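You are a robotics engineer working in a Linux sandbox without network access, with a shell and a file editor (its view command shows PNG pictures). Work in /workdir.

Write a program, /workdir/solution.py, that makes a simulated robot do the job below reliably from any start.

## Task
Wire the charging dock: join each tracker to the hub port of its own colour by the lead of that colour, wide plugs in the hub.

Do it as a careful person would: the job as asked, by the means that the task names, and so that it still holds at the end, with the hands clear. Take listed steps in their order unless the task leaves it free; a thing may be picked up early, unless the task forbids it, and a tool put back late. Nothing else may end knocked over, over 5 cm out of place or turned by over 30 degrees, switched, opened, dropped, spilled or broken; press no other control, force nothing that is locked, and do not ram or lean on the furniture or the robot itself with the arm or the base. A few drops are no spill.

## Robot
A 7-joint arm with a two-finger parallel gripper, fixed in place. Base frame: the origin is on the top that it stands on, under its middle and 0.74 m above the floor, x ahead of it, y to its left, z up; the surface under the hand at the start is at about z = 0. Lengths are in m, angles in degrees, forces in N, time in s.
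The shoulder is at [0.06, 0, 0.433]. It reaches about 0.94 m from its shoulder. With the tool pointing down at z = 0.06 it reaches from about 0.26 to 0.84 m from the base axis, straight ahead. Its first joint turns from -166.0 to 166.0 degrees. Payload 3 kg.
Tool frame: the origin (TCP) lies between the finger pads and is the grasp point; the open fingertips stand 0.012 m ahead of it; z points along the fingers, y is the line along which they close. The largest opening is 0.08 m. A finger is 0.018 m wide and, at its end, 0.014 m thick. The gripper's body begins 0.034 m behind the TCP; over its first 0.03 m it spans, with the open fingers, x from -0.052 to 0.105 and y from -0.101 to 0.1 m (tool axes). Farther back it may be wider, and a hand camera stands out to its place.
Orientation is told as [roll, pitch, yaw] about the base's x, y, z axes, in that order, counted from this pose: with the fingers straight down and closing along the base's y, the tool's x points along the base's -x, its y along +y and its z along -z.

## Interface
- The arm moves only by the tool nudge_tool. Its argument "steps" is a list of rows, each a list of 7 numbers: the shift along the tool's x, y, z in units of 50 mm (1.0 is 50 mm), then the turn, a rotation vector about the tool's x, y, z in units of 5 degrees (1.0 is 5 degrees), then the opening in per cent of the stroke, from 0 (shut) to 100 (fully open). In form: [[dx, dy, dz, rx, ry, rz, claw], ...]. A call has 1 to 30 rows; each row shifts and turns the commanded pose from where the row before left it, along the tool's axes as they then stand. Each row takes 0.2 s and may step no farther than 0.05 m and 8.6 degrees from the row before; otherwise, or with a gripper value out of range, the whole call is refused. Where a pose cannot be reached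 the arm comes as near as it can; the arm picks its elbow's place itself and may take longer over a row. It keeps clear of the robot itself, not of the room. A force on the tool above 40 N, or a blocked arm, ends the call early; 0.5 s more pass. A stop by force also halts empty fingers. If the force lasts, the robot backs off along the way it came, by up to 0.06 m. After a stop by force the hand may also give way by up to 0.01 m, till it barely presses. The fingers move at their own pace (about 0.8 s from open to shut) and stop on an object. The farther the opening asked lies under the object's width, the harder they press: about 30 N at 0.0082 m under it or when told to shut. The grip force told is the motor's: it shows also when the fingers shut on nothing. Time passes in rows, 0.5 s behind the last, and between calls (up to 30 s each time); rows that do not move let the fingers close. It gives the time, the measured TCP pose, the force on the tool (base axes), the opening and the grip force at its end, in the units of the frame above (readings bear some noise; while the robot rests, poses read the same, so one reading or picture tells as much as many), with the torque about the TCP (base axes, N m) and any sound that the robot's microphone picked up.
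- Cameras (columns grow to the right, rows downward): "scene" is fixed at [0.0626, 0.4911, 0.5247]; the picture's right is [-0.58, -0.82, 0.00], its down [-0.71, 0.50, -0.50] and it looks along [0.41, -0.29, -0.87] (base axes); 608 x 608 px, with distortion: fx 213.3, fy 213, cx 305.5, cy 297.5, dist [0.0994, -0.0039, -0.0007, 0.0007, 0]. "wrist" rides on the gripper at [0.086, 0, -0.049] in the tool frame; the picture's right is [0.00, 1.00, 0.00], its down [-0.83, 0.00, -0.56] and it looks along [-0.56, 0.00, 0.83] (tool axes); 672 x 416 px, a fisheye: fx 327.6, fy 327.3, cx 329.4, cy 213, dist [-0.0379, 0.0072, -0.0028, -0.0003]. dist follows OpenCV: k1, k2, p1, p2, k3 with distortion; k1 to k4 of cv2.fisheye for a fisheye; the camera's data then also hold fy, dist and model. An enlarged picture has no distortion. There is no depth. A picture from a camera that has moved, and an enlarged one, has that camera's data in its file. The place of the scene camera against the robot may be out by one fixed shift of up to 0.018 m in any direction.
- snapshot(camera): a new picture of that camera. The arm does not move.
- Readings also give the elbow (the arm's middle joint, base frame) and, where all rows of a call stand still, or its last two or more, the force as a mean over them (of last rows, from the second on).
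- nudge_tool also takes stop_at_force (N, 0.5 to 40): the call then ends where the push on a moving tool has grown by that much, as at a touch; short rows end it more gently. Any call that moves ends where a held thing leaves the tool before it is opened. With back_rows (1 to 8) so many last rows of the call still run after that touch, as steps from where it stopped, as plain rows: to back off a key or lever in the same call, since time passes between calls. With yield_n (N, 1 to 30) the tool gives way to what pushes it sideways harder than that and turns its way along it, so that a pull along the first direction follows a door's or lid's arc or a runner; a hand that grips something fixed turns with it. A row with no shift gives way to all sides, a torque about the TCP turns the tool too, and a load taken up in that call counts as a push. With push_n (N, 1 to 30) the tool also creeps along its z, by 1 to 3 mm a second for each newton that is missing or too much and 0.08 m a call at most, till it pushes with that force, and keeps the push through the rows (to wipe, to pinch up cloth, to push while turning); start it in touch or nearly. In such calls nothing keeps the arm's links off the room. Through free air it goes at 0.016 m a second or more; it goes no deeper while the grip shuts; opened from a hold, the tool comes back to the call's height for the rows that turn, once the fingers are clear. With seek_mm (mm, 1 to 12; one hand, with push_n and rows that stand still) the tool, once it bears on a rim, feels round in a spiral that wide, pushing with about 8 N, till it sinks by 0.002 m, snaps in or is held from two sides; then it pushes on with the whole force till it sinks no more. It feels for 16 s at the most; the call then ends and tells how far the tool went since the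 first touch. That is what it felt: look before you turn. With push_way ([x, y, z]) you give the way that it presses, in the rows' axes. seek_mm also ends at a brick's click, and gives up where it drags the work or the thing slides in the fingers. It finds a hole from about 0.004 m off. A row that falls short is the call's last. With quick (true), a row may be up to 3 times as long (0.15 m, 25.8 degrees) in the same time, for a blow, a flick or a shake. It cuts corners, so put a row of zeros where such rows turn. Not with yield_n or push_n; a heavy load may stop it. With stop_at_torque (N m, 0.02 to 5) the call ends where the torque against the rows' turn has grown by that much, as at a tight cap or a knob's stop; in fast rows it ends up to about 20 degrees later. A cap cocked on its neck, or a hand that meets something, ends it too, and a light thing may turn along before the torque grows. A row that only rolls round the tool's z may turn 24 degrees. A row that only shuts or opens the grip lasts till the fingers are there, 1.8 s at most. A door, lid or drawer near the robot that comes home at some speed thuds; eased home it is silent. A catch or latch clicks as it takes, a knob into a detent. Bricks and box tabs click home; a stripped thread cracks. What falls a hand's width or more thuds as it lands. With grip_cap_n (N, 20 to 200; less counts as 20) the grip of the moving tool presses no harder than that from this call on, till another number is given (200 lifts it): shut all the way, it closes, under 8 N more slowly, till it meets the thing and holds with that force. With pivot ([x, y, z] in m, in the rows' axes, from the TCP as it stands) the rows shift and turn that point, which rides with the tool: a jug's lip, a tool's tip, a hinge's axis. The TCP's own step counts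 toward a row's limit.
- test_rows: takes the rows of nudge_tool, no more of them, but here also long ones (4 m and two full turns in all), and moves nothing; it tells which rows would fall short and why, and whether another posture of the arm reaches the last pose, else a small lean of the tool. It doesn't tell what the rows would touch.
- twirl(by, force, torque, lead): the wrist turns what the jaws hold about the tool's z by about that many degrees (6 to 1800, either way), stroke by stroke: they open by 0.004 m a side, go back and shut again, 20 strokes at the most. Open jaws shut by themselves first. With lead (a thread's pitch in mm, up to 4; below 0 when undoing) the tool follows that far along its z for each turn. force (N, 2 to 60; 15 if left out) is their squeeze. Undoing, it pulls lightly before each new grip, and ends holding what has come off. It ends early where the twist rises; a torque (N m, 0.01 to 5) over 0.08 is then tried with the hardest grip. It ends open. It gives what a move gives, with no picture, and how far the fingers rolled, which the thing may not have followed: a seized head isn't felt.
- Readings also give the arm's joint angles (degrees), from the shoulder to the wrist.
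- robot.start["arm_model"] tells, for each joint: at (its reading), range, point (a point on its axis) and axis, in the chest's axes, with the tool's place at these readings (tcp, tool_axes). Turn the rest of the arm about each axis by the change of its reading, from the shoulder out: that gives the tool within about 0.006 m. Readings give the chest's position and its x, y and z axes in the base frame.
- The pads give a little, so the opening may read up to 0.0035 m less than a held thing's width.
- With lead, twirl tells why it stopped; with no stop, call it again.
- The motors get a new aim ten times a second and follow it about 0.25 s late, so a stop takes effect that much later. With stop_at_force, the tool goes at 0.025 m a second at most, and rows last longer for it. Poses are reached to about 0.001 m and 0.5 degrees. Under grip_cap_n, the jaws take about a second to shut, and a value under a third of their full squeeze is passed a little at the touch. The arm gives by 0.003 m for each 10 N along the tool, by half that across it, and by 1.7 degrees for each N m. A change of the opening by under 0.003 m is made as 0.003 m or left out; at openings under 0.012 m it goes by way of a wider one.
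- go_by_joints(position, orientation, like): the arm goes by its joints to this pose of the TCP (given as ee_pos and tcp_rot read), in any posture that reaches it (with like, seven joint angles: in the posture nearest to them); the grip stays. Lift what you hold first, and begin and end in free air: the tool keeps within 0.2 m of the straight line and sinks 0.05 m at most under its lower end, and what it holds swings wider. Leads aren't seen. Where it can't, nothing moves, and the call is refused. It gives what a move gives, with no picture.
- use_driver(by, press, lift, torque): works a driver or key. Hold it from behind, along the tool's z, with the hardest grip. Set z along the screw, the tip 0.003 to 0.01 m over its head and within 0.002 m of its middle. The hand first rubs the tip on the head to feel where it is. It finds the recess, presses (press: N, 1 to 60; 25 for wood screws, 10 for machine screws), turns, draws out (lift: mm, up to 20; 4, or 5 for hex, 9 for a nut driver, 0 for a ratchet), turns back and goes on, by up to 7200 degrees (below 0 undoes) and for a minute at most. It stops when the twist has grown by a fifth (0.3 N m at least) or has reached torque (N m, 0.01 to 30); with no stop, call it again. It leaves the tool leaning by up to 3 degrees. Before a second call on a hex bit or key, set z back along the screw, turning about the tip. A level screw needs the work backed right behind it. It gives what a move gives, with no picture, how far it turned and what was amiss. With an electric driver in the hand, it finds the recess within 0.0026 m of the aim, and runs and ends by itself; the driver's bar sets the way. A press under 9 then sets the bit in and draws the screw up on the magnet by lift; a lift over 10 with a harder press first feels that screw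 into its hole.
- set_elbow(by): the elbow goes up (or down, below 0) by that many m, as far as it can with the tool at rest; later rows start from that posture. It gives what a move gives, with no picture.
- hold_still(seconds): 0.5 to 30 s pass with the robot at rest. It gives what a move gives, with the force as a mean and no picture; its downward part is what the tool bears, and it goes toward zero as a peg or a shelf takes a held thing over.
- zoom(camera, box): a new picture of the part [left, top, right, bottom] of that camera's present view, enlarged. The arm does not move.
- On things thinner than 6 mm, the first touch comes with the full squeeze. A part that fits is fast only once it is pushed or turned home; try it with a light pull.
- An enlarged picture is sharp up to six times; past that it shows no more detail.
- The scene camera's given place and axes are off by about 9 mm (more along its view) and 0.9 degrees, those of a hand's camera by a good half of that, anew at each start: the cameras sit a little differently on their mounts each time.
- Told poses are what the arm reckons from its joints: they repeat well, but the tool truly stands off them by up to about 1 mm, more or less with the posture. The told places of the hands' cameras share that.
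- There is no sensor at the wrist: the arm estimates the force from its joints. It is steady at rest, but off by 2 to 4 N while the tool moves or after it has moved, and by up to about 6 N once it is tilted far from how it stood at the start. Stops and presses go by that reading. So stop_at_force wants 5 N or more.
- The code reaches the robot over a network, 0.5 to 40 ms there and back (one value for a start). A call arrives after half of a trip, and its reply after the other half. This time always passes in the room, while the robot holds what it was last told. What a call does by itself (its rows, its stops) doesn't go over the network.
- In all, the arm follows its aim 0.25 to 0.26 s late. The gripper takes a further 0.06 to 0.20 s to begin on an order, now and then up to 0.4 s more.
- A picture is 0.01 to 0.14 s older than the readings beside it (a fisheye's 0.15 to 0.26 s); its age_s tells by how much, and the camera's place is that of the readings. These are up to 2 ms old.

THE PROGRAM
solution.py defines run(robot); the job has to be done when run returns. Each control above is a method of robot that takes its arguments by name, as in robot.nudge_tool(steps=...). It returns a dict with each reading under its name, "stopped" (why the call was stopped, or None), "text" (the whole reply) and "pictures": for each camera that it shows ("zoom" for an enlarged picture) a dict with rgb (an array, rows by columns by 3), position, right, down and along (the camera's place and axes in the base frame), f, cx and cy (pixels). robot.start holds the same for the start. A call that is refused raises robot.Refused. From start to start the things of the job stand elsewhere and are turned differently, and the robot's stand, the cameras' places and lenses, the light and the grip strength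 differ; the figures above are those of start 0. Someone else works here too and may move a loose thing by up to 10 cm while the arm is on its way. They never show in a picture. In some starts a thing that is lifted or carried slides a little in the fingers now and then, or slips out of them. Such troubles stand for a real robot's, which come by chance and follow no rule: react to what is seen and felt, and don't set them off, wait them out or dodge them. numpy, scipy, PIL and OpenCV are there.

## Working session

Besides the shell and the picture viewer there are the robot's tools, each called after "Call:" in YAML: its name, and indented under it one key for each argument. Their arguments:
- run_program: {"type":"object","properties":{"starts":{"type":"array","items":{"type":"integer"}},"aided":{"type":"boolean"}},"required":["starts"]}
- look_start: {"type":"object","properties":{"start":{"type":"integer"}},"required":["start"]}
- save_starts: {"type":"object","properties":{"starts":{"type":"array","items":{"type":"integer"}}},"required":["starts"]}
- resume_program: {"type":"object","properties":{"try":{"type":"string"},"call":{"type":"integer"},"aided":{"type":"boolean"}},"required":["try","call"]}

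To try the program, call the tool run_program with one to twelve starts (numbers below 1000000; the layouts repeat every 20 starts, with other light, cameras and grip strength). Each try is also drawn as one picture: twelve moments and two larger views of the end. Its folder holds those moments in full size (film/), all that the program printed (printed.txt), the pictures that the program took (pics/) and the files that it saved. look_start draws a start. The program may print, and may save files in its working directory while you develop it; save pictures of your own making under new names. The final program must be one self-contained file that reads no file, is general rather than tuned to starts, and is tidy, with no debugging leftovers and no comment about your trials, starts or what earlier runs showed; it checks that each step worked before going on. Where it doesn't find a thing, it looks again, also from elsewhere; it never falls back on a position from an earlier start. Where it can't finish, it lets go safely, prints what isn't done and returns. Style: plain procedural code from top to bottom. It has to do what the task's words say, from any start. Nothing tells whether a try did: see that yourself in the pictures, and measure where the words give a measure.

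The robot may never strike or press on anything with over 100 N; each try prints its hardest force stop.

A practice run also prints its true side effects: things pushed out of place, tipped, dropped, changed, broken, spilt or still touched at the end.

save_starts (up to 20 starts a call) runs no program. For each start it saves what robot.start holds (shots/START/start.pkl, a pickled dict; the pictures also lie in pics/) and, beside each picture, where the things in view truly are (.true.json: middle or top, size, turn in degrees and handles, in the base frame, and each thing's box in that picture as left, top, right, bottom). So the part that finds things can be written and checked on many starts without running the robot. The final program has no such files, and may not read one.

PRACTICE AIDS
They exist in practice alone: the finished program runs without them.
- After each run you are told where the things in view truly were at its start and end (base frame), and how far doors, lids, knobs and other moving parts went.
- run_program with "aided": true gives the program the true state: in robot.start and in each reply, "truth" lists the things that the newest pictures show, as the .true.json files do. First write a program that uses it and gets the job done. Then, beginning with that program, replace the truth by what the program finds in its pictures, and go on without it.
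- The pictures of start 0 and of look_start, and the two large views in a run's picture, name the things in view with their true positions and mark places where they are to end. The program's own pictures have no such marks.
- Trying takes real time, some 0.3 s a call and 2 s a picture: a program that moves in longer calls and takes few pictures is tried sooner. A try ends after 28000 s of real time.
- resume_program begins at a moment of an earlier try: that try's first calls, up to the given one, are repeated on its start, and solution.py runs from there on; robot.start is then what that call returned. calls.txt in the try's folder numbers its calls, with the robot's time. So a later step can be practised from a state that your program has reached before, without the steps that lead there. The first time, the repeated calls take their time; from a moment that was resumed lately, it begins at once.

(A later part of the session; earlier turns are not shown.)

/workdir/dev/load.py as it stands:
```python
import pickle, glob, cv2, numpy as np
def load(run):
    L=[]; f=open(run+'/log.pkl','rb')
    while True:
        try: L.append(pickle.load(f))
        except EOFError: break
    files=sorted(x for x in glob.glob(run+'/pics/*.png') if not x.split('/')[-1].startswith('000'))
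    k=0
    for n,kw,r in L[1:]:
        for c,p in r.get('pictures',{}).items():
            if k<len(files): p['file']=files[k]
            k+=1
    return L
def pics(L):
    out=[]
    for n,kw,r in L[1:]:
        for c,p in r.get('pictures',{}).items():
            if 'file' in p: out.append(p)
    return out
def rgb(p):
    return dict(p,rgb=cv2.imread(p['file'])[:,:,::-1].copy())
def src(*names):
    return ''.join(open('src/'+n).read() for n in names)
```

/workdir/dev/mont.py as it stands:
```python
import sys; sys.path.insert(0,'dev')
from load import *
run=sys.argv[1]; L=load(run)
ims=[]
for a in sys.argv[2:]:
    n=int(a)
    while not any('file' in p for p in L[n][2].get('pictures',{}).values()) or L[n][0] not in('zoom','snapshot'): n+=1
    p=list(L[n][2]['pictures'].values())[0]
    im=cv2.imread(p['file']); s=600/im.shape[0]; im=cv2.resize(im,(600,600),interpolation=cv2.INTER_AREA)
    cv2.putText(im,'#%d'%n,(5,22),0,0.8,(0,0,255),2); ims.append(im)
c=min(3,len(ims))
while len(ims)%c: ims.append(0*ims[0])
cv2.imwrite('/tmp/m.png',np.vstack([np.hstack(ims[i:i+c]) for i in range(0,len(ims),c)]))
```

```bash
cd /workdir; cat dev/tr.py; python3 - <<'EOF'
import sys; sys.path.insert(0,'dev')
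from load import *
L=load('runs/015_start50')
print([t for t in L[0][2]['truth'] if 'red' in t['name']])
for n,(f,kw,r) in enumerate(L):
    for t in r.get('truth',[]):
        if t['name']=='wide red plug' and (n<140 or f=='zoom'): print(n,f[:5],np.round(np.array(t['centre'])-[.375,.271,0],3),t['yaw'],t['tilt'],end=' | ')
EOF
```

```text
import sys,re; sys.path.insert(0,'dev')
from load import *
np.set_printoptions(suppress=True,linewidth=200)
# tr.py RUN first last name...: the calls in the dock's frame with the true places of these plugs (gw, rn, ...)
run=sys.argv[1]; L=load(run); C=dict(r='red',y='yellow',g='green',b='blue',w='white'); K=dict(w='wide',n='narrow')
for l in open(run+'/trace.txt'):
    if l.startswith('calibration'): o=np.array([float(x) for x in re.findall(r'\[(.*?)\]',l)[1].split()][:2]+[0])
o=np.round((o-[0,21,0])/25)*25+[0,21,0]
for i in range(int(sys.argv[2]),int(sys.argv[3])+1):
    f,kw,r=L[i]
    if 'ee_pos' not in r: continue
    s=''
    for a in sys.argv[4:]:
        for t in r.get('truth',[]):
            if t['name']==f'{K[a[1]]} {C[a[0]]} plug': s+=' %s %s %d %d'%(a,(np.array(t['centre'])*1000-o).round().astype(int),t['yaw']%360-180,t['tilt'])
    print('#%d t%.0f'%(i,r['t']),(np.array(r['ee_pos'])*1000-o).round(1),np.round(r['tcp_rot']).astype(int),'F',np.round(r.get('mean force',r['force'])).astype(int),'w%.1f'%(r['gripper_width']*1000),s,r.get('heard',''),(r['stopped'] or '')[11:60])
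[{'name': 'red lead', 'centre': [0.599, 0.448, 0.002], 'corners': [[0.647, 0.488, 0.002], [0.609, 0.51, 0.002], [0.532, 0.396, 0.005], [0.583, 0.365, 0.005]], 'top_z': 0.005}, {'name': 'wide red plug', 'centre': [0.572, 0.347, 0.005], 'size': [0.016, 0.009, 0.045], 'yaw': 148.0, 'tilt': 90, 'foot_top_z': [0.0, 0.009]}, {'name': 'narrow red plug', 'centre': [0.522, 0.38, 0.005], 'size': [0.012, 0.009, 0.042], 'yaw': 148.0, 'tilt': 90, 'foot_top_z': [0.0, 0.009]}]
0 start [0.197 0.076 0.005] 148.0 90 | 1 nudge [0.197 0.076 0.005] 148.0 90 | 2 zoom [0.197 0.076 0.005] 148.0 90 | 3 nudge [0.197 0.076 0.005] 148.0 90 | 4 zoom [0.197 0.076 0.005] 148.0 90 | 5 nudge [0.197 0.076 0.005] 148.0 90 | 6 zoom [0.197 0.076 0.005] 148.0 90 | 7 nudge [0.197 0.076 0.005] 148.0 90 | 8 zoom [0.197 0.076 0.005] 148.0 90 | 9 nudge [0.197 0.076 0.005] 148.0 90 | 10 zoom [0.197 0.076 0.005] 148.0 90 | 11 nudge [0.197 0.076 0.005] 148.0 90 | 12 zoom [0.197 0.076 0.005] 148.0 90 | 13 nudge [0.197 0.076 0.005] 148.0 90 | 14 zoom [0.197 0.076 0.005] 148.0 90 | 15 nudge [0.197 0.076 0.005] 148.0 90 | 16 zoom [0.197 0.076 0.005] 148.0 90 | 17 nudge [0.197 0.076 0.005] 148.0 90 | 18 zoom [0.197 0.076 0.005] 148.0 90 | 19 nudge [0.197 0.076 0.005] 148.0 90 | 20 zoom [0.197 0.076 0.005] 148.0 90 | 21 nudge [0.197 0.076 0.005] 148.0 90 | 22 zoom [0.197 0.076 0.005] 148.0 90 | 23 test_ [0.197 0.076 0.005] 148.0 90 | 24 nudge [0.197 0.076 0.005] 148.0 90 | 25 nudge [0.197 0.076 0.005] 148.0 90 | 26 nudge [0.197 0.076 0.005] 148.0 90 | 27 nudge [0.197 0.076 0.005] 148.0 90 | 28 nudge [0.197 0.076 0.005] 148.0 90 | 29 zoom [0.197 0.076 0.005] 148.0 90 | 30 nudge [0.197 0.076 0.005] 148.0 90 | 31 nudge [0.197 0.076 0.005] 148.0 90 | 32 nudge [0.197 0.076 0.005] 148.0 90 | 33 nudge [0.197 0.076 0.005] 148.0 90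 | 34 nudge [0.197 0.076 0.005] 148.0 90 | 35 zoom [0.197 0.076 0.005] 148.0 90 | 36 nudge [0.197 0.076 0.005] 148.0 90 | 37 zoom [0.197 0.076 0.005] 148.0 90 | 38 test_ [0.197 0.076 0.005] 148.0 90 | 39 nudge [0.197 0.076 0.005] 148.0 90 | 40 nudge [0.197 0.076 0.005] 148.0 90 | 41 nudge [0.197 0.076 0.005] 148.0 90 | 42 nudge [0.197 0.076 0.005] 148.0 90 | 43 zoom [0.197 0.076 0.005] 148.0 90 | 44 nudge [0.197 0.076 0.005] 148.0 90 | 45 nudge [0.197 0.076 0.005] 148.0 90 | 46 nudge [0.197 0.076 0.005] 148.0 90 | 47 nudge [0.197 0.076 0.005] 148.0 90 | 48 nudge [0.197 0.076 0.005] 148.0 90 | 49 nudge [0.197 0.076 0.005] 148.0 90 | 50 nudge [0.197 0.076 0.005] 148.0 90 | 51 nudge [0.197 0.076 0.005] 148.0 90 | 52 zoom [0.197 0.076 0.005] 148.0 90 | 53 nudge [0.197 0.076 0.005] 148.0 90 | 54 zoom [0.197 0.076 0.005] 148.0 90 | 55 test_ [0.197 0.076 0.005] 148.0 90 | 56 nudge [0.197 0.076 0.005] 148.0 90 | 57 nudge [0.197 0.076 0.005] 148.0 90 | 58 nudge [0.197 0.076 0.005] 148.0 90 | 59 test_ [0.197 0.076 0.005] 148.0 90 | 60 nudge [0.197 0.076 0.005] 148.0 90 | 61 zoom [0.197 0.076 0.005] 148.0 90 | 62 nudge [0.197 0.076 0.005] 148.0 90 | 63 nudge [0.197 0.076 0.005] 148.0 90 | 64 nudge [0.197 0.076 0.005] 148.0 90 | 65 nudge [0.197 0.076 0.005] 148.0 90 | 66 nudge [0.197 0.076 0.005] 148.0 90 | 67 nudge [0.197 0.076 0.005] 148.0 90 | 68 nudge [0.197 0.076 0.005] 148.0 90 | 69 nudge [0.197 0.076 0.005] 148.0 90 | 70 nudge [0.197 0.076 0.005] 148.0 90 | 71 zoom [0.197 0.076 0.005] 148.0 90 | 72 nudge [0.197 0.076 0.005] 148.0 90 | 73 zoom [0.197 0.076 0.005] 148.0 90 | 74 nudge [0.197 0.076 0.005] 148.0 90 | 75 zoom [0.197 0.076 0.005] 148.0 90 | 76 test_ [0.197 0.076 0.005] 148.0 90 | 77 nudge [0.197 0.076 0.005] 148.0 90 | 78 nudge [0.197 0.076 0.005] 148.0 90 | 79 nudge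 [0.197 0.076 0.005] 148.0 90 | 80 nudge [0.197 0.076 0.005] 148.0 90 | 81 test_ [0.197 0.076 0.005] 148.0 90 | 82 nudge [0.197 0.076 0.005] 148.0 90 | 83 nudge [0.197 0.076 0.005] 148.0 90 | 84 nudge [0.197 0.076 0.005] 148.0 90 | 85 nudge [0.197 0.076 0.005] 148.0 90 | 86 nudge [0.197 0.076 0.005] 148.0 90 | 87 nudge [0.197 0.076 0.005] 148.0 90 | 88 zoom [0.197 0.076 0.005] 148.0 90 | 89 test_ [0.197 0.076 0.005] 148.0 90 | 90 nudge [0.197 0.076 0.005] 148.0 90 | 91 nudge [0.197 0.076 0.005] 148.0 90 | 92 nudge [0.197 0.076 0.005] 148.0 90 | 93 nudge [0.197 0.076 0.005] 148.0 90 | 94 zoom [0.197 0.076 0.005] 148.0 90 | 95 nudge [0.197 0.076 0.005] 148.0 90 | 96 nudge [0.197 0.076 0.005] 148.0 90 | 97 nudge [0.197 0.076 0.005] 148.0 90 | 98 nudge [0.197 0.076 0.005] 148.0 90 | 99 nudge [0.197 0.076 0.005] 148.0 90 | 100 zoom [0.197 0.076 0.005] 148.0 90 | 101 nudge [0.197 0.076 0.005] 148.0 90 | 102 zoom [0.197 0.076 0.005] 148.0 90 | 103 test_ [0.197 0.076 0.005] 148.0 90 | 104 nudge [0.197 0.076 0.005] 148.0 90 | 105 nudge [0.197 0.076 0.005] 148.0 90 | 106 nudge [0.197 0.076 0.005] 148.0 90 | 107 nudge [0.194 0.071 0.005] -169.0 90 | 108 zoom [0.194 0.071 0.005] -169.0 90 | 109 nudge [0.194 0.069 0.005] -166.0 90 | 110 nudge [0.195 0.067 0.005] -162.0 90 | 111 nudge [0.195 0.067 0.005] -162.0 90 | 112 nudge [0.195 0.067 0.005] -162.0 90 | 113 nudge [0.195 0.067 0.005] -162.0 90 | 114 zoom [0.195 0.067 0.005] -162.0 90 | 115 nudge [0.195 0.067 0.005] -162.0 90 | 116 zoom [0.195 0.067 0.005] -162.0 90 | 117 test_ [0.195 0.067 0.005] -162.0 90 | 118 nudge [0.195 0.067 0.005] -162.0 90 | 119 nudge [0.195 0.067 0.005] -162.0 90 | 120 nudge [0.195 0.067 0.005] -162.0 90 | 121 nudge [0.196 0.067 0.005] -164.0 90 | 122 test_ [0.196 0.067 0.005] -164.0 90 | 123 nudge [-0.03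   0.055  0.081] 179.0 90 | 124 zoom [-0.03   0.055  0.081] 179.0 90 | 125 nudge [-0.028  0.025  0.034] -180.0 92 | 126 nudge [-0.029  0.02   0.032] -180.0 94 | 127 nudge [-0.028  0.05   0.081] -180.0 94 | 128 zoom [-0.028  0.05   0.081] -180.0 94 | 129 nudge [-0.029  0.023  0.033] -180.0 93 | 130 nudge [-0.029  0.02   0.035] -179.0 88 | 131 nudge [-0.029  0.05   0.081] -178.0 93 | 132 test_ [-0.029  0.05   0.081] -178.0 93 | 133 nudge [0.22  0.118 0.047] -162.0 91 | 134 nudge [0.22  0.118 0.005] -162.0 91 | 135 nudge [0.226 0.122 0.005] -144.0 90 | 136 nudge [0.226 0.117 0.005] -96.0 88 | 137 nudge [0.226 0.117 0.005] -96.0 88 | 138 zoom [0.226 0.117 0.005] -96.0 88 | 139 test_ [0.226 0.117 0.005] -96.0 88 | 147 zoom [-0.029  0.055  0.081] 180.0 88 | 151 zoom [-0.03   0.051  0.083] 180.0 94 | 161 zoom [0.212 0.055 0.005] -135.0 88 | 163 zoom [0.212 0.055 0.005] -135.0 88 | 165 zoom [0.212 0.055 0.005] -135.0 88 | 167 zoom [0.212 0.055 0.005] -135.0 88 | 178 zoom [0.221 0.092 0.005] -117.0 86 | 193 zoom [0.22  0.137 0.006] -112.0 82 | 201 zoom [0.22  0.135 0.005] -109.0 87 | 207 zoom [0.22  0.135 0.005] -109.0 87 | 209 zoom [0.22  0.135 0.005] -109.0 87 | 218 zoom [0.192 0.094 0.008] -104.0 73 | 226 zoom [0.19  0.092 0.006] -103.0 82 | 228 zoom [0.19  0.092 0.006] -103.0 82 | 241 zoom [0.19  0.092 0.006] -103.0 82 | 249 zoom [0.19  0.092 0.006] -103.0 82 | 257 zoom [0.19  0.092 0.006] -103.0 82 | 259 zoom [0.19  0.092 0.006] -103.0 82 | 261 zoom [0.19  0.092 0.006] -103.0 82 | 268 zoom [0.19  0.092 0.006] -103.0 82 | 274 zoom [0.19  0.092 0.006] -103.0 82 | 276 zoom [0.19  0.092 0.006] -103.0 82 | 287 zoom [0.21  0.095 0.008] -169.0 90 | 289 zoom [0.21  0.095 0.008] -169.0 90 | 297 zoom [-0.031  0.055  0.085] 176.0 91 | 301 zoom [-0.029  0.05   0.088] 178.0 92 | 311 zoom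 [0.159 0.193 0.009] 22.0 90 | 313 zoom [0.159 0.193 0.009] 22.0 90 | 322 zoom [0.153 0.2   0.009] 29.0 90 | 331 zoom [0.156 0.201 0.009] 32.0 90 | 342 zoom [0.203 0.149 0.009] 6.0 90 | 350 zoom [-0.03   0.055  0.083] -1.0 90 | 357 zoom [0.19  0.1   0.005] -4.0 90 | 365 zoom [-0.03   0.056  0.082] -2.0 90 | 369 zoom [-0.028  0.049  0.082] 0.0 90 | 
```

```bash
cd /workdir; python3 dev/mont.py runs/015_start50 102 116 123 128 138 145
```

```text
(no output)
```

View /tmp/m.png

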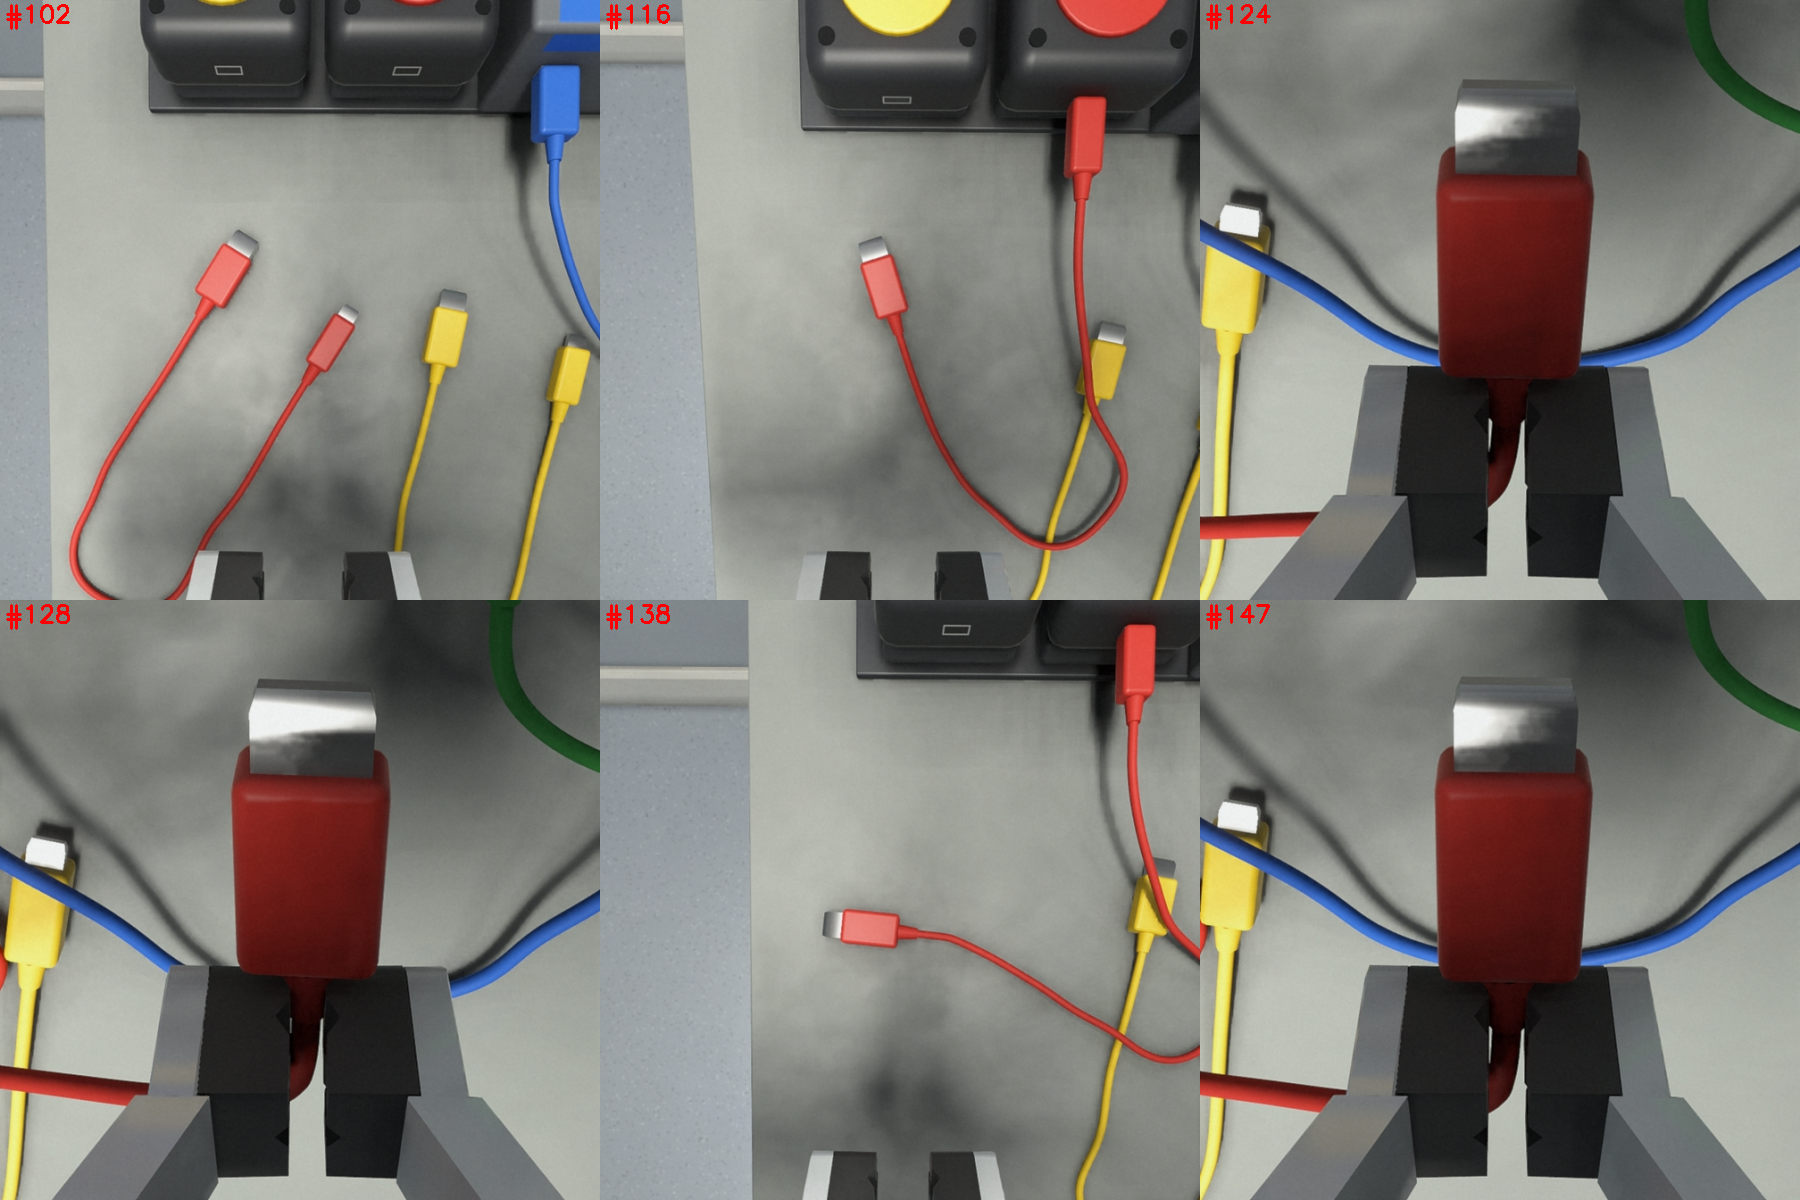

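```bash
cd /workdir; python3 dev/tr.py runs/015_start50 123 131 rw; python3 dev/tr.py runs/015_start50 146 154 rw; python3 - <<'EOF'
import sys; sys.path.insert(0,'dev')
from load import *
L=load('runs/015_start50')
print(L[126][2]['text'][:900])
ims=[]
for n in (8,10):
    p=list(L[n][2]['pictures'].values())[0]; ims.append(cv2.imread(p['file']))
cv2.imwrite('/tmp/m.png',np.hstack(ims))
EOF
grep -n '^{' runs/015_start50/trace.txt
```

```text
#123 t211 [-29.5  80.5  89.6] [ 0  7 90] F [-1  1  0] w4.5  rw [-30  55  81] -1 90  
#125 t213 [-28.4  50.3  41.7] [ 0  9 91] F [-2  1  0] w4.5  rw [-28  25  34] 0 92  
#126 t230 [-29.4  46.2  39.7] [ 0  9 91] F [-2  8  0] w4.2  rw [-29  20  32] 0 94  
#127 t232 [-28.6  76.5  88.4] [-1 10 91] F [-1  0  1] w4.2  rw [-28  50  81] 0 94  
#129 t234 [-29.5  49.5  40.9] [-1  8 91] F [0 2 0] w4.2  rw [-29  23  33] 0 93  
#130 t251 [-30.   46.7  43.5] [-2  8 91] F [-1  9 -1] w4.5  rw [-29  20  35] 1 88  
#131 t252 [-29.8  77.3  88.6] [ 0  9 91] F [ 0  1 -1] w4.5  rw [-29  50  81] 2 93  
#146 t280 [-29.5  80.8  89.8] [ 0  7 90] F [-2  1  0] w4.5  rw [-29  55  81] 0 88  
#148 t282 [-28.8  50.3  39.7] [ 0 12 91] F [-3  0  1] w4.2  rw [-29  24  33] 0 93  
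#149 t299 [-30.   46.5  38.4] [ 1 12 91] F [-2  8  0] w4.5  rw [-29  20  32] 1 94  
#150 t300 [-29.7  77.3  88.9] [-1 12 90] F [-2  0  0] w4.2  rw [-30  51  83] 0 94  
#152 t302 [-28.7  49.8  39.1] [-2 11 90] F [-1  0  0] w4.2  rw [-28  23  33] 0 93  
#153 t320 [-28.   47.2  38.4] [-1 11 90] F [-2  8  0] w4.2  rw [-28  20  32] -1 94  
#154 t321 [-28.8  77.5  89. ] [-1 11 90] F [-1  1  0] w4.2  rw [-29  50  83] 0 93  
t: 230.0
ee_pos: [0.3456, 0.3172, 0.0397]
tcp_rot: [0.1, 9.0, 90.8]
force: [-3.1, 8.7, 1.8]
mean force: [-2.5, 7.75, -0.16]
wrist_torque: [0.04, -0.05, 0.01]
gripper_width: 0.0042
grasp_force: 41.7
joint angles: [44.2, 37.7, 0.8, 137.3, -31.3, 13.3, -14.8]
elbow: [0.244, 0.1809, 0.633]
joints allow a turn about the tool's z of: [200.0, -220.0]
the tool went since the first touch: [-0.0004, -0.0003, -0.0022]
chest position: [0.0002, 0.0, 0.433]
chest axes: [[1.0, 0.0, 0.0], [0.0, 1.0, 0.0], [0.0, 0.0, 1.0]]
19:{('green', 'wide'): -0.058, ('red', 'wide'): -0.029, ('yellow', 'wide'): 0.0, ('white', 'wide'): 0.029, ('blue', 'wide'): 0.058, ('green', 'narrow'): -0.262, ('white', 'narrow'): -0.19, ('yellow', 'narrow'): 0.19, ('blue', 'narrow'): -0.118, ('red', 'narrow'): 0.118}
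```

View /tmp/m.png

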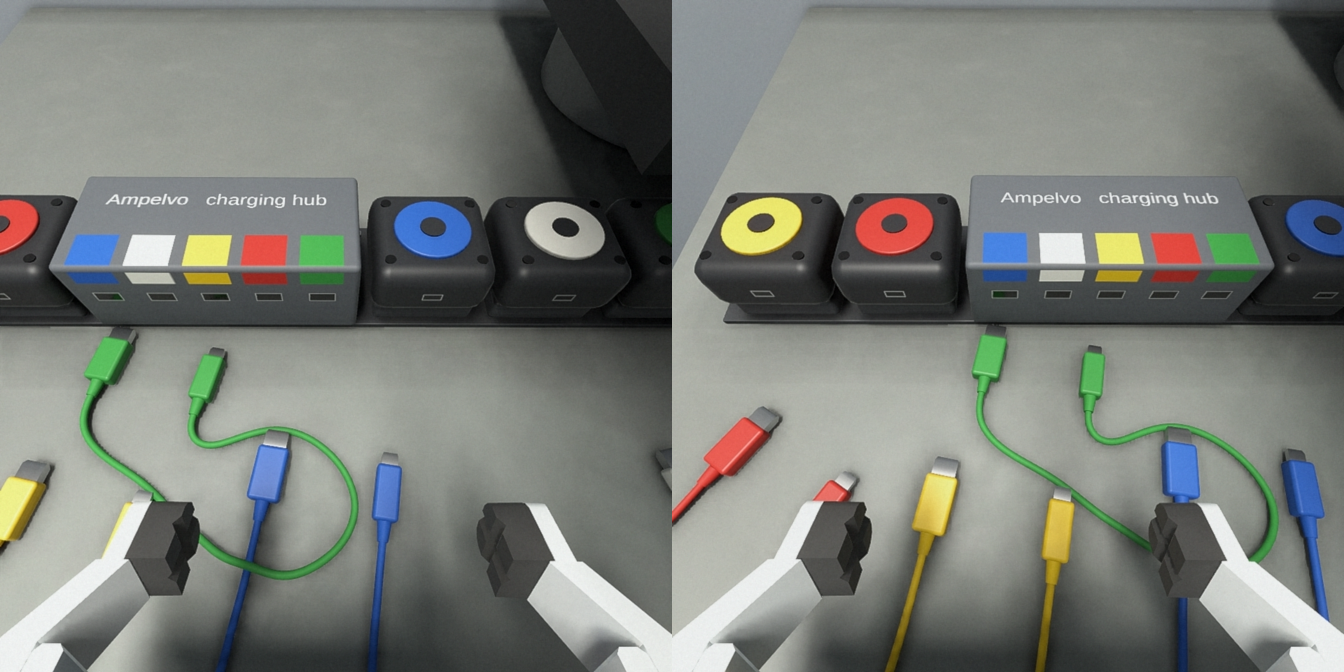

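```bash
cd /workdir; ls; ls src dev runs; wc -l src/*.py; cat src/a_base.py src/b_arm.py
```

```text
MUJOCO_LOG.TXT
__pycache__
dev
pics
runs
shots
solution.py
src
start0
dev:
a.png
b.png
ba0.py
ba1.py
cv.py
e1.py
e10.py
e2.py
e3.py
e4.py
e5.py
e6.py
e7.py
e8.py
e9.py
ex1.py
fake.py
ff.py
fit.py
fv.sh
harness.py
inhand.py
ins.py
lay.py
layouts.pkl
lib0.py
load.py
m_scene0.png
m_scene1.png
m_wrist0.png
m_wrist1.png
mk.sh
mont.py
phys.py
pl0.py
pl1.py
rp.py
rv.sh
show.py
src_013
src_014
stub.py
sv.py
t1.py
t10.py
t2.py
t3.py
t4.py
t5.py
t6.py
t7.py
t8.py
t9.py
top0.py
tr.py

runs:
002_start1
003_start1
004_start1
005_start3
005_start8
006_start7
007_start2
008_start1
009_start1
010_start0
010_start13
010_start18
010_start5
010_start8
010_start9
011_start0
011_start4
011_start5
012_start0
012_start4
012_start5
013_start21
013_start28
013_start32
014_start41
014_start43
014_start46
015_start44
015_start47
015_start50

src:
a_base.py
b_arm.py
c_dock.py
d_plugs.py
e_bench.py
f_grip.py
g_run.py
  146 src/a_base.py
  112 src/b_arm.py
  199 src/c_dock.py
  198 src/d_plugs.py
  222 src/e_bench.py
  192 src/f_grip.py
  328 src/g_run.py
 1397 total
"""Wire the charging dock: each lead joins the hub port and the tracker of its colour."""
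import functools
import itertools

import cv2
import numpy as np
from scipy import ndimage
from scipy.optimize import least_squares, linear_sum_assignment
from scipy.spatial.transform import Rotation

UP = np.array([0.0, 0.0, 1.0])
COLOURS = ("red", "yellow", "green", "blue", "white")
HUES = {"red": 3.0, "yellow": 52.0, "green": 125.0, "blue": 217.0}

# The dock's build, in its own frame: x along it, y out of the ports' face, z up from the bench.
HUB_PITCH = 0.029
HUB_TOP = 0.0562
LABEL_WIDTH = 0.0222
TOP_LABEL_Y = (-0.0019, -0.0226)
FRONT_LABEL_Z = (0.0448, 0.0532)
PORT_Z = 0.034
RIMS = {"wide": (0.0139, 0.0063), "narrow": (0.0097, 0.0043)}
FIRST_TRACKER, TRACKER_PITCH = 0.118, 0.072

# The plugs' build: the body's width and thickness, the tip's lead on the body's middle, and where that middle rests.
BODY = {"wide": (0.0158, 0.009), "narrow": (0.0118, 0.009), "on edge": (0.009, 0.013)}
TIP = {"wide": 0.0225, "narrow": 0.020}
SHOULDER = -0.013
COLLAR_HOLD = SHOULDER - 0.0106
COLLAR_END = -0.0225
LYING_Z = 0.0045
SEATED_Y = 0.0147
CORD_LENGTH, CORD_STEP = 0.34, 0.004

# Once the dock is measured, all places are told in its frame. WAY leads into the ports.
WAY = np.array([0.0, -1.0, 0.0])
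WAY_YAW = -np.pi / 2
NOSE_UP = np.cross(WAY, UP)
CARRY_Z = 0.09
MAP_CORNER, MAP_CELL, MAP_SHAPE = np.array([-0.42, 0.0]), 0.001, (300, 840)

# How much it matters to catch a bit of a loose cord, of a plug, or of a cord that is plugged in.
LOOSE, THICK, TIED = 0.24, 0.48, 0.6
MOST_TRIES, MOST_RESEATS, MOST_STEPS = 20, 9, 160
SLANT_FROM = 0.08

# The robot's build: the corner of the plate that it stands on, and its hand in the tool frame.
PLATE_CORNER = np.array([0.156, 0.221, 0.101])
FINGERTIP = 0.012
CAMERA_AT = np.array([0.0855, 0.0, -0.0495])
TOOL_DOWN = np.diag([-1.0, 1.0, -1.0])


def unit(v):
    return v / (np.linalg.norm(v, axis=-1, keepdims=True) + 1e-12)


def spin(rotvec):
    return Rotation.from_rotvec(rotvec).as_matrix()


def heading(angle):
    return np.array([np.cos(angle), np.sin(angle), 0.0])


def angle_between(a, b):
    return np.degrees(np.linalg.norm(Rotation.from_matrix(a.T @ b).as_rotvec()))


# ---------------------------------------------------------------- cameras

def make_view(picture, mount=None):
    """A picture with its camera; mount holds the shift, turn and focal error found by calibration."""
    view = dict(picture)
    view["told_axes"] = Rotation.from_matrix(np.array([picture[k] for k in ("right", "down", "along")]).T).as_matrix()
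    return mounted(view, np.zeros(7) if mount is None else mount)


def mounted(view, mount):
    told = view["told_axes"]
    return dict(view, axes=told @ spin(mount[3:6]), centre=view["position"] + told @ mount[:3],
                focal=view["f"] * (1 + mount[6]))


def lens_radius(view, tangent):
    """Distance from the picture's middle, in focal lengths, of a ray that has this tangent."""
    k = view.get("dist")
    if k is None:
        return tangent
    if view["model"] == "fisheye":
        a = np.arctan(tangent)
        return a * np.polyval([k[3], k[2], k[1], k[0], 1.0], a * a)
    return tangent * np.polyval([k[1], k[0], 1.0], tangent * tangent)


def project(view, points):
    q = (points - view["centre"]) @ view["axes"]
    xy = q[..., :2] / np.maximum(q[..., 2:], 1e-3)
    if view.get("dist") is not None:
        r = np.linalg.norm(xy, axis=-1, keepdims=True) + 1e-9
        xy = xy * lens_radius(view, r) / r
    return xy * view["focal"] + [view["cx"], view["cy"]]


def rays(view, pixels):
    xy = (np.asarray(pixels, float) - [view["cx"], view["cy"]]) / view["focal"]
    if view.get("dist") is not None:
        tangents = np.tan(np.linspace(0, 1.3 if view["model"] == "fisheye" else 1.15, 400))
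        r = np.linalg.norm(xy, axis=-1, keepdims=True) + 1e-9
        xy = xy * np.interp(r, lens_radius(view, tangents), tangents) / r
    return np.concatenate([xy, np.ones_like(xy[..., :1])], -1) @ view["axes"].T


def on_level(view, pixels, z):
    d = rays(view, pixels)
    return view["centre"] + d * (z - view["centre"][2]) / np.minimum(d[..., 2:], -1e-3)


def in_picture(view, pixels, margin=4):
    rows, columns = view["rgb"].shape[:2]
    return (pixels.min(-1) > margin) & (pixels[..., 0] < columns - margin) & (pixels[..., 1] < rows - margin)


def sample(image, pixels):
    """The picture's values at pixels of any shape (..., 2)."""
    flat = pixels.reshape(-1, 2).astype(np.float32)
    padded = np.resize(flat, (len(flat) // 1024 + 1, 1024, 2))
    values = cv2.remap(image, padded[..., 0], padded[..., 1], cv2.INTER_LINEAR, borderMode=cv2.BORDER_REPLICATE)
    return values.reshape(-1, *image.shape[2:])[:len(flat)].reshape(pixels.shape[:-1] + image.shape[2:])


def balanced(rgb):
    """The picture without its colour cast, as floats."""
    image = rgb.astype(np.float32)
    some = image[::6, ::6].reshape(-1, 3)
    top = some.max(1)
    grey = some[(top > 50) & (top < 250) & (some.min(1) > 0.65 * top)]
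    if len(grey) > 50:
        image /= np.median(grey / grey.mean(1, keepdims=True), axis=0)
    return image


def hue_masks(image, least=0.25):
    hsv = cv2.cvtColor(image, cv2.COLOR_RGB2HSV)
    strong = (hsv[..., 1] > least) & (hsv[..., 1] * hsv[..., 2] > 20)
    return {name: strong & (np.abs((hsv[..., 0] - hue + 180) % 360 - 180) < 23) for name, hue in HUES.items()}


# ---------------------------------------------------------------- the arm

def tool_axes(way, tilt, roll=0.0):
    """Fingers leaning by tilt degrees from straight down toward the level direction way, camera ahead, rolled about way."""
    t = np.radians(tilt)
    x, z = way * np.cos(t) + UP * np.sin(t), way * np.sin(t) - UP * np.cos(t)
    return spin(way * np.radians(roll)) @ np.array([x, np.cross(z, x), z]).T


def tcp_of(tip, axes):
    """The TCP's place with the fingertips' middle at tip."""
    return tip - FINGERTIP * axes[:, 2]


def note(arm, reply):
    """Keep the readings of a reply, in the frame that the arm works in."""
    arm["reply"] = reply
    arm["pos"] = (np.array(reply["ee_pos"], float) - arm["origin"]) @ arm["frame"]
    arm["axes"] = arm["frame"].T @ Rotation.from_euler("xyz", reply["tcp_rot"], degrees=True).as_matrix() @ TOOL_DOWN
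    arm["width"] = reply["gripper_width"]
    arm["popped"] |= "pop" in str(reply.get("heard", ""))
    if reply["stopped"] or "aim" not in arm:
        arm["aim"], arm["aim_axes"] = arm["pos"], arm["axes"]
    return reply


def work_from(arm, origin, frame):
    """Leave the base frame for one with this origin and these axes."""
    arm["aim"], arm["aim_axes"] = (arm["aim"] - origin) @ frame, frame.T @ arm["aim_axes"]
    arm["origin"], arm["frame"] = origin, frame
    note(arm, arm["reply"])


def leg(pos=None, axes=None, opening=None, step=0.045, rows=1):
    """One stretch of a move; what is left out stays as it is."""
    return pos, axes, opening, step, rows


def rows_of(arm, legs, most_turn):
    """The rows that run these legs, and the commanded pose and opening after each."""
    rows, aims = [], []
    pos, axes, opening = arm["aim"], arm["aim_axes"], arm["opening"]
    for to, to_axes, to_opening, step, least in legs:
        to, to_axes = pos if to is None else to, axes if to_axes is None else to_axes
        opening = opening if to_opening is None else to_opening
        turn = Rotation.from_matrix(axes.T @ to_axes).as_rotvec()
        count = int(np.ceil(max(least, np.linalg.norm(to - pos) / step, np.degrees(np.linalg.norm(turn)) / most_turn)))
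        shift = (to - pos) / count
        for _ in range(count):
            rows.append(np.r_[axes.T @ shift / 0.05, np.degrees(turn) / count / 5, opening / 0.0008].tolist())
            pos, axes = pos + shift, axes @ spin(turn / count)
            aims.append((pos, axes, opening))
    return rows, aims


def in_reach(arm, *poses):
    """Whether the arm could pass through these poses in turn."""
    rows, _ = rows_of(arm, [leg(pos, axes, step=1.0) for pos, axes in poses], 60)
    text = arm["robot"].test_rows(steps=rows)["text"]
    return "every row is in reach" in text


def move(arm, *legs, **options):
    """Run the legs, in as few calls as may be. False where the arm was stopped."""
    rows, aims = rows_of(arm, legs, 8.3)
    arm["heard"] = ""
    for first in range(0, len(rows), 30):
        arm["aim"], arm["aim_axes"], arm["opening"] = aims[min(first + 30, len(rows)) - 1]
        reply = note(arm, arm["robot"].nudge_tool(steps=rows[first:first + 30], **options))
        arm["heard"] += str(reply.get("heard", ""))
        if reply["stopped"]:
            return False
    return True


def fly(arm, *legs):
    """A move that ends in free air, where the measured pose has to agree with the commanded one."""
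    done = move(arm, *legs)
    arrived = np.linalg.norm(arm["pos"] - arm["aim"]) < 0.004 and angle_between(arm["axes"], arm["aim_axes"]) < 2.5
    share = 0.6 if arrived else 1.0
    arm["aim"] = arm["aim"] + share * (arm["pos"] - arm["aim"])
    arm["aim_axes"] = arm["aim_axes"] @ spin(share * Rotation.from_matrix(arm["aim_axes"].T @ arm["axes"]).as_rotvec())
    return done and arrived


def above(pos, z=CARRY_Z):
    return np.array([pos[0], pos[1], z])


def rise(arm):
    """The legs, if any, that bring the hand straight up to where it may travel."""
    return [leg(above(arm["aim"]), step=0.025)] if arm["aim"][2] < CARRY_Z - 0.01 else []


def look(arm, size=None, middle=(330, 208)):
    """A picture from the hand: the whole of it, or a square of that size enlarged."""
    if size is None:
        picture = arm["robot"].snapshot(camera="wrist")["pictures"]["wrist"]
    else:
        left, top = int(np.clip(middle[0] - size / 2, 0, 672 - size)), int(np.clip(middle[1] - size / 2, 0, 416 - size))
        picture = arm["robot"].zoom(camera="wrist", box=[left, top, left + size, top + size])["pictures"]["zoom"]
    view = make_view(picture, arm["mount"])
    return dict(view, centre=(view["centre"] - arm["origin"]) @ arm["frame"], axes=arm["frame"].T @ view["axes"],
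                tool=arm["pos"], tool_axes=arm["axes"])


def camera_to(arm, place, way, tilt):
    """Bring the hand's camera to that place and let the arm come to rest."""
    axes = tool_axes(way, tilt)
    return fly(arm, *rise(arm), leg(place - axes @ CAMERA_AT, axes), leg())
```

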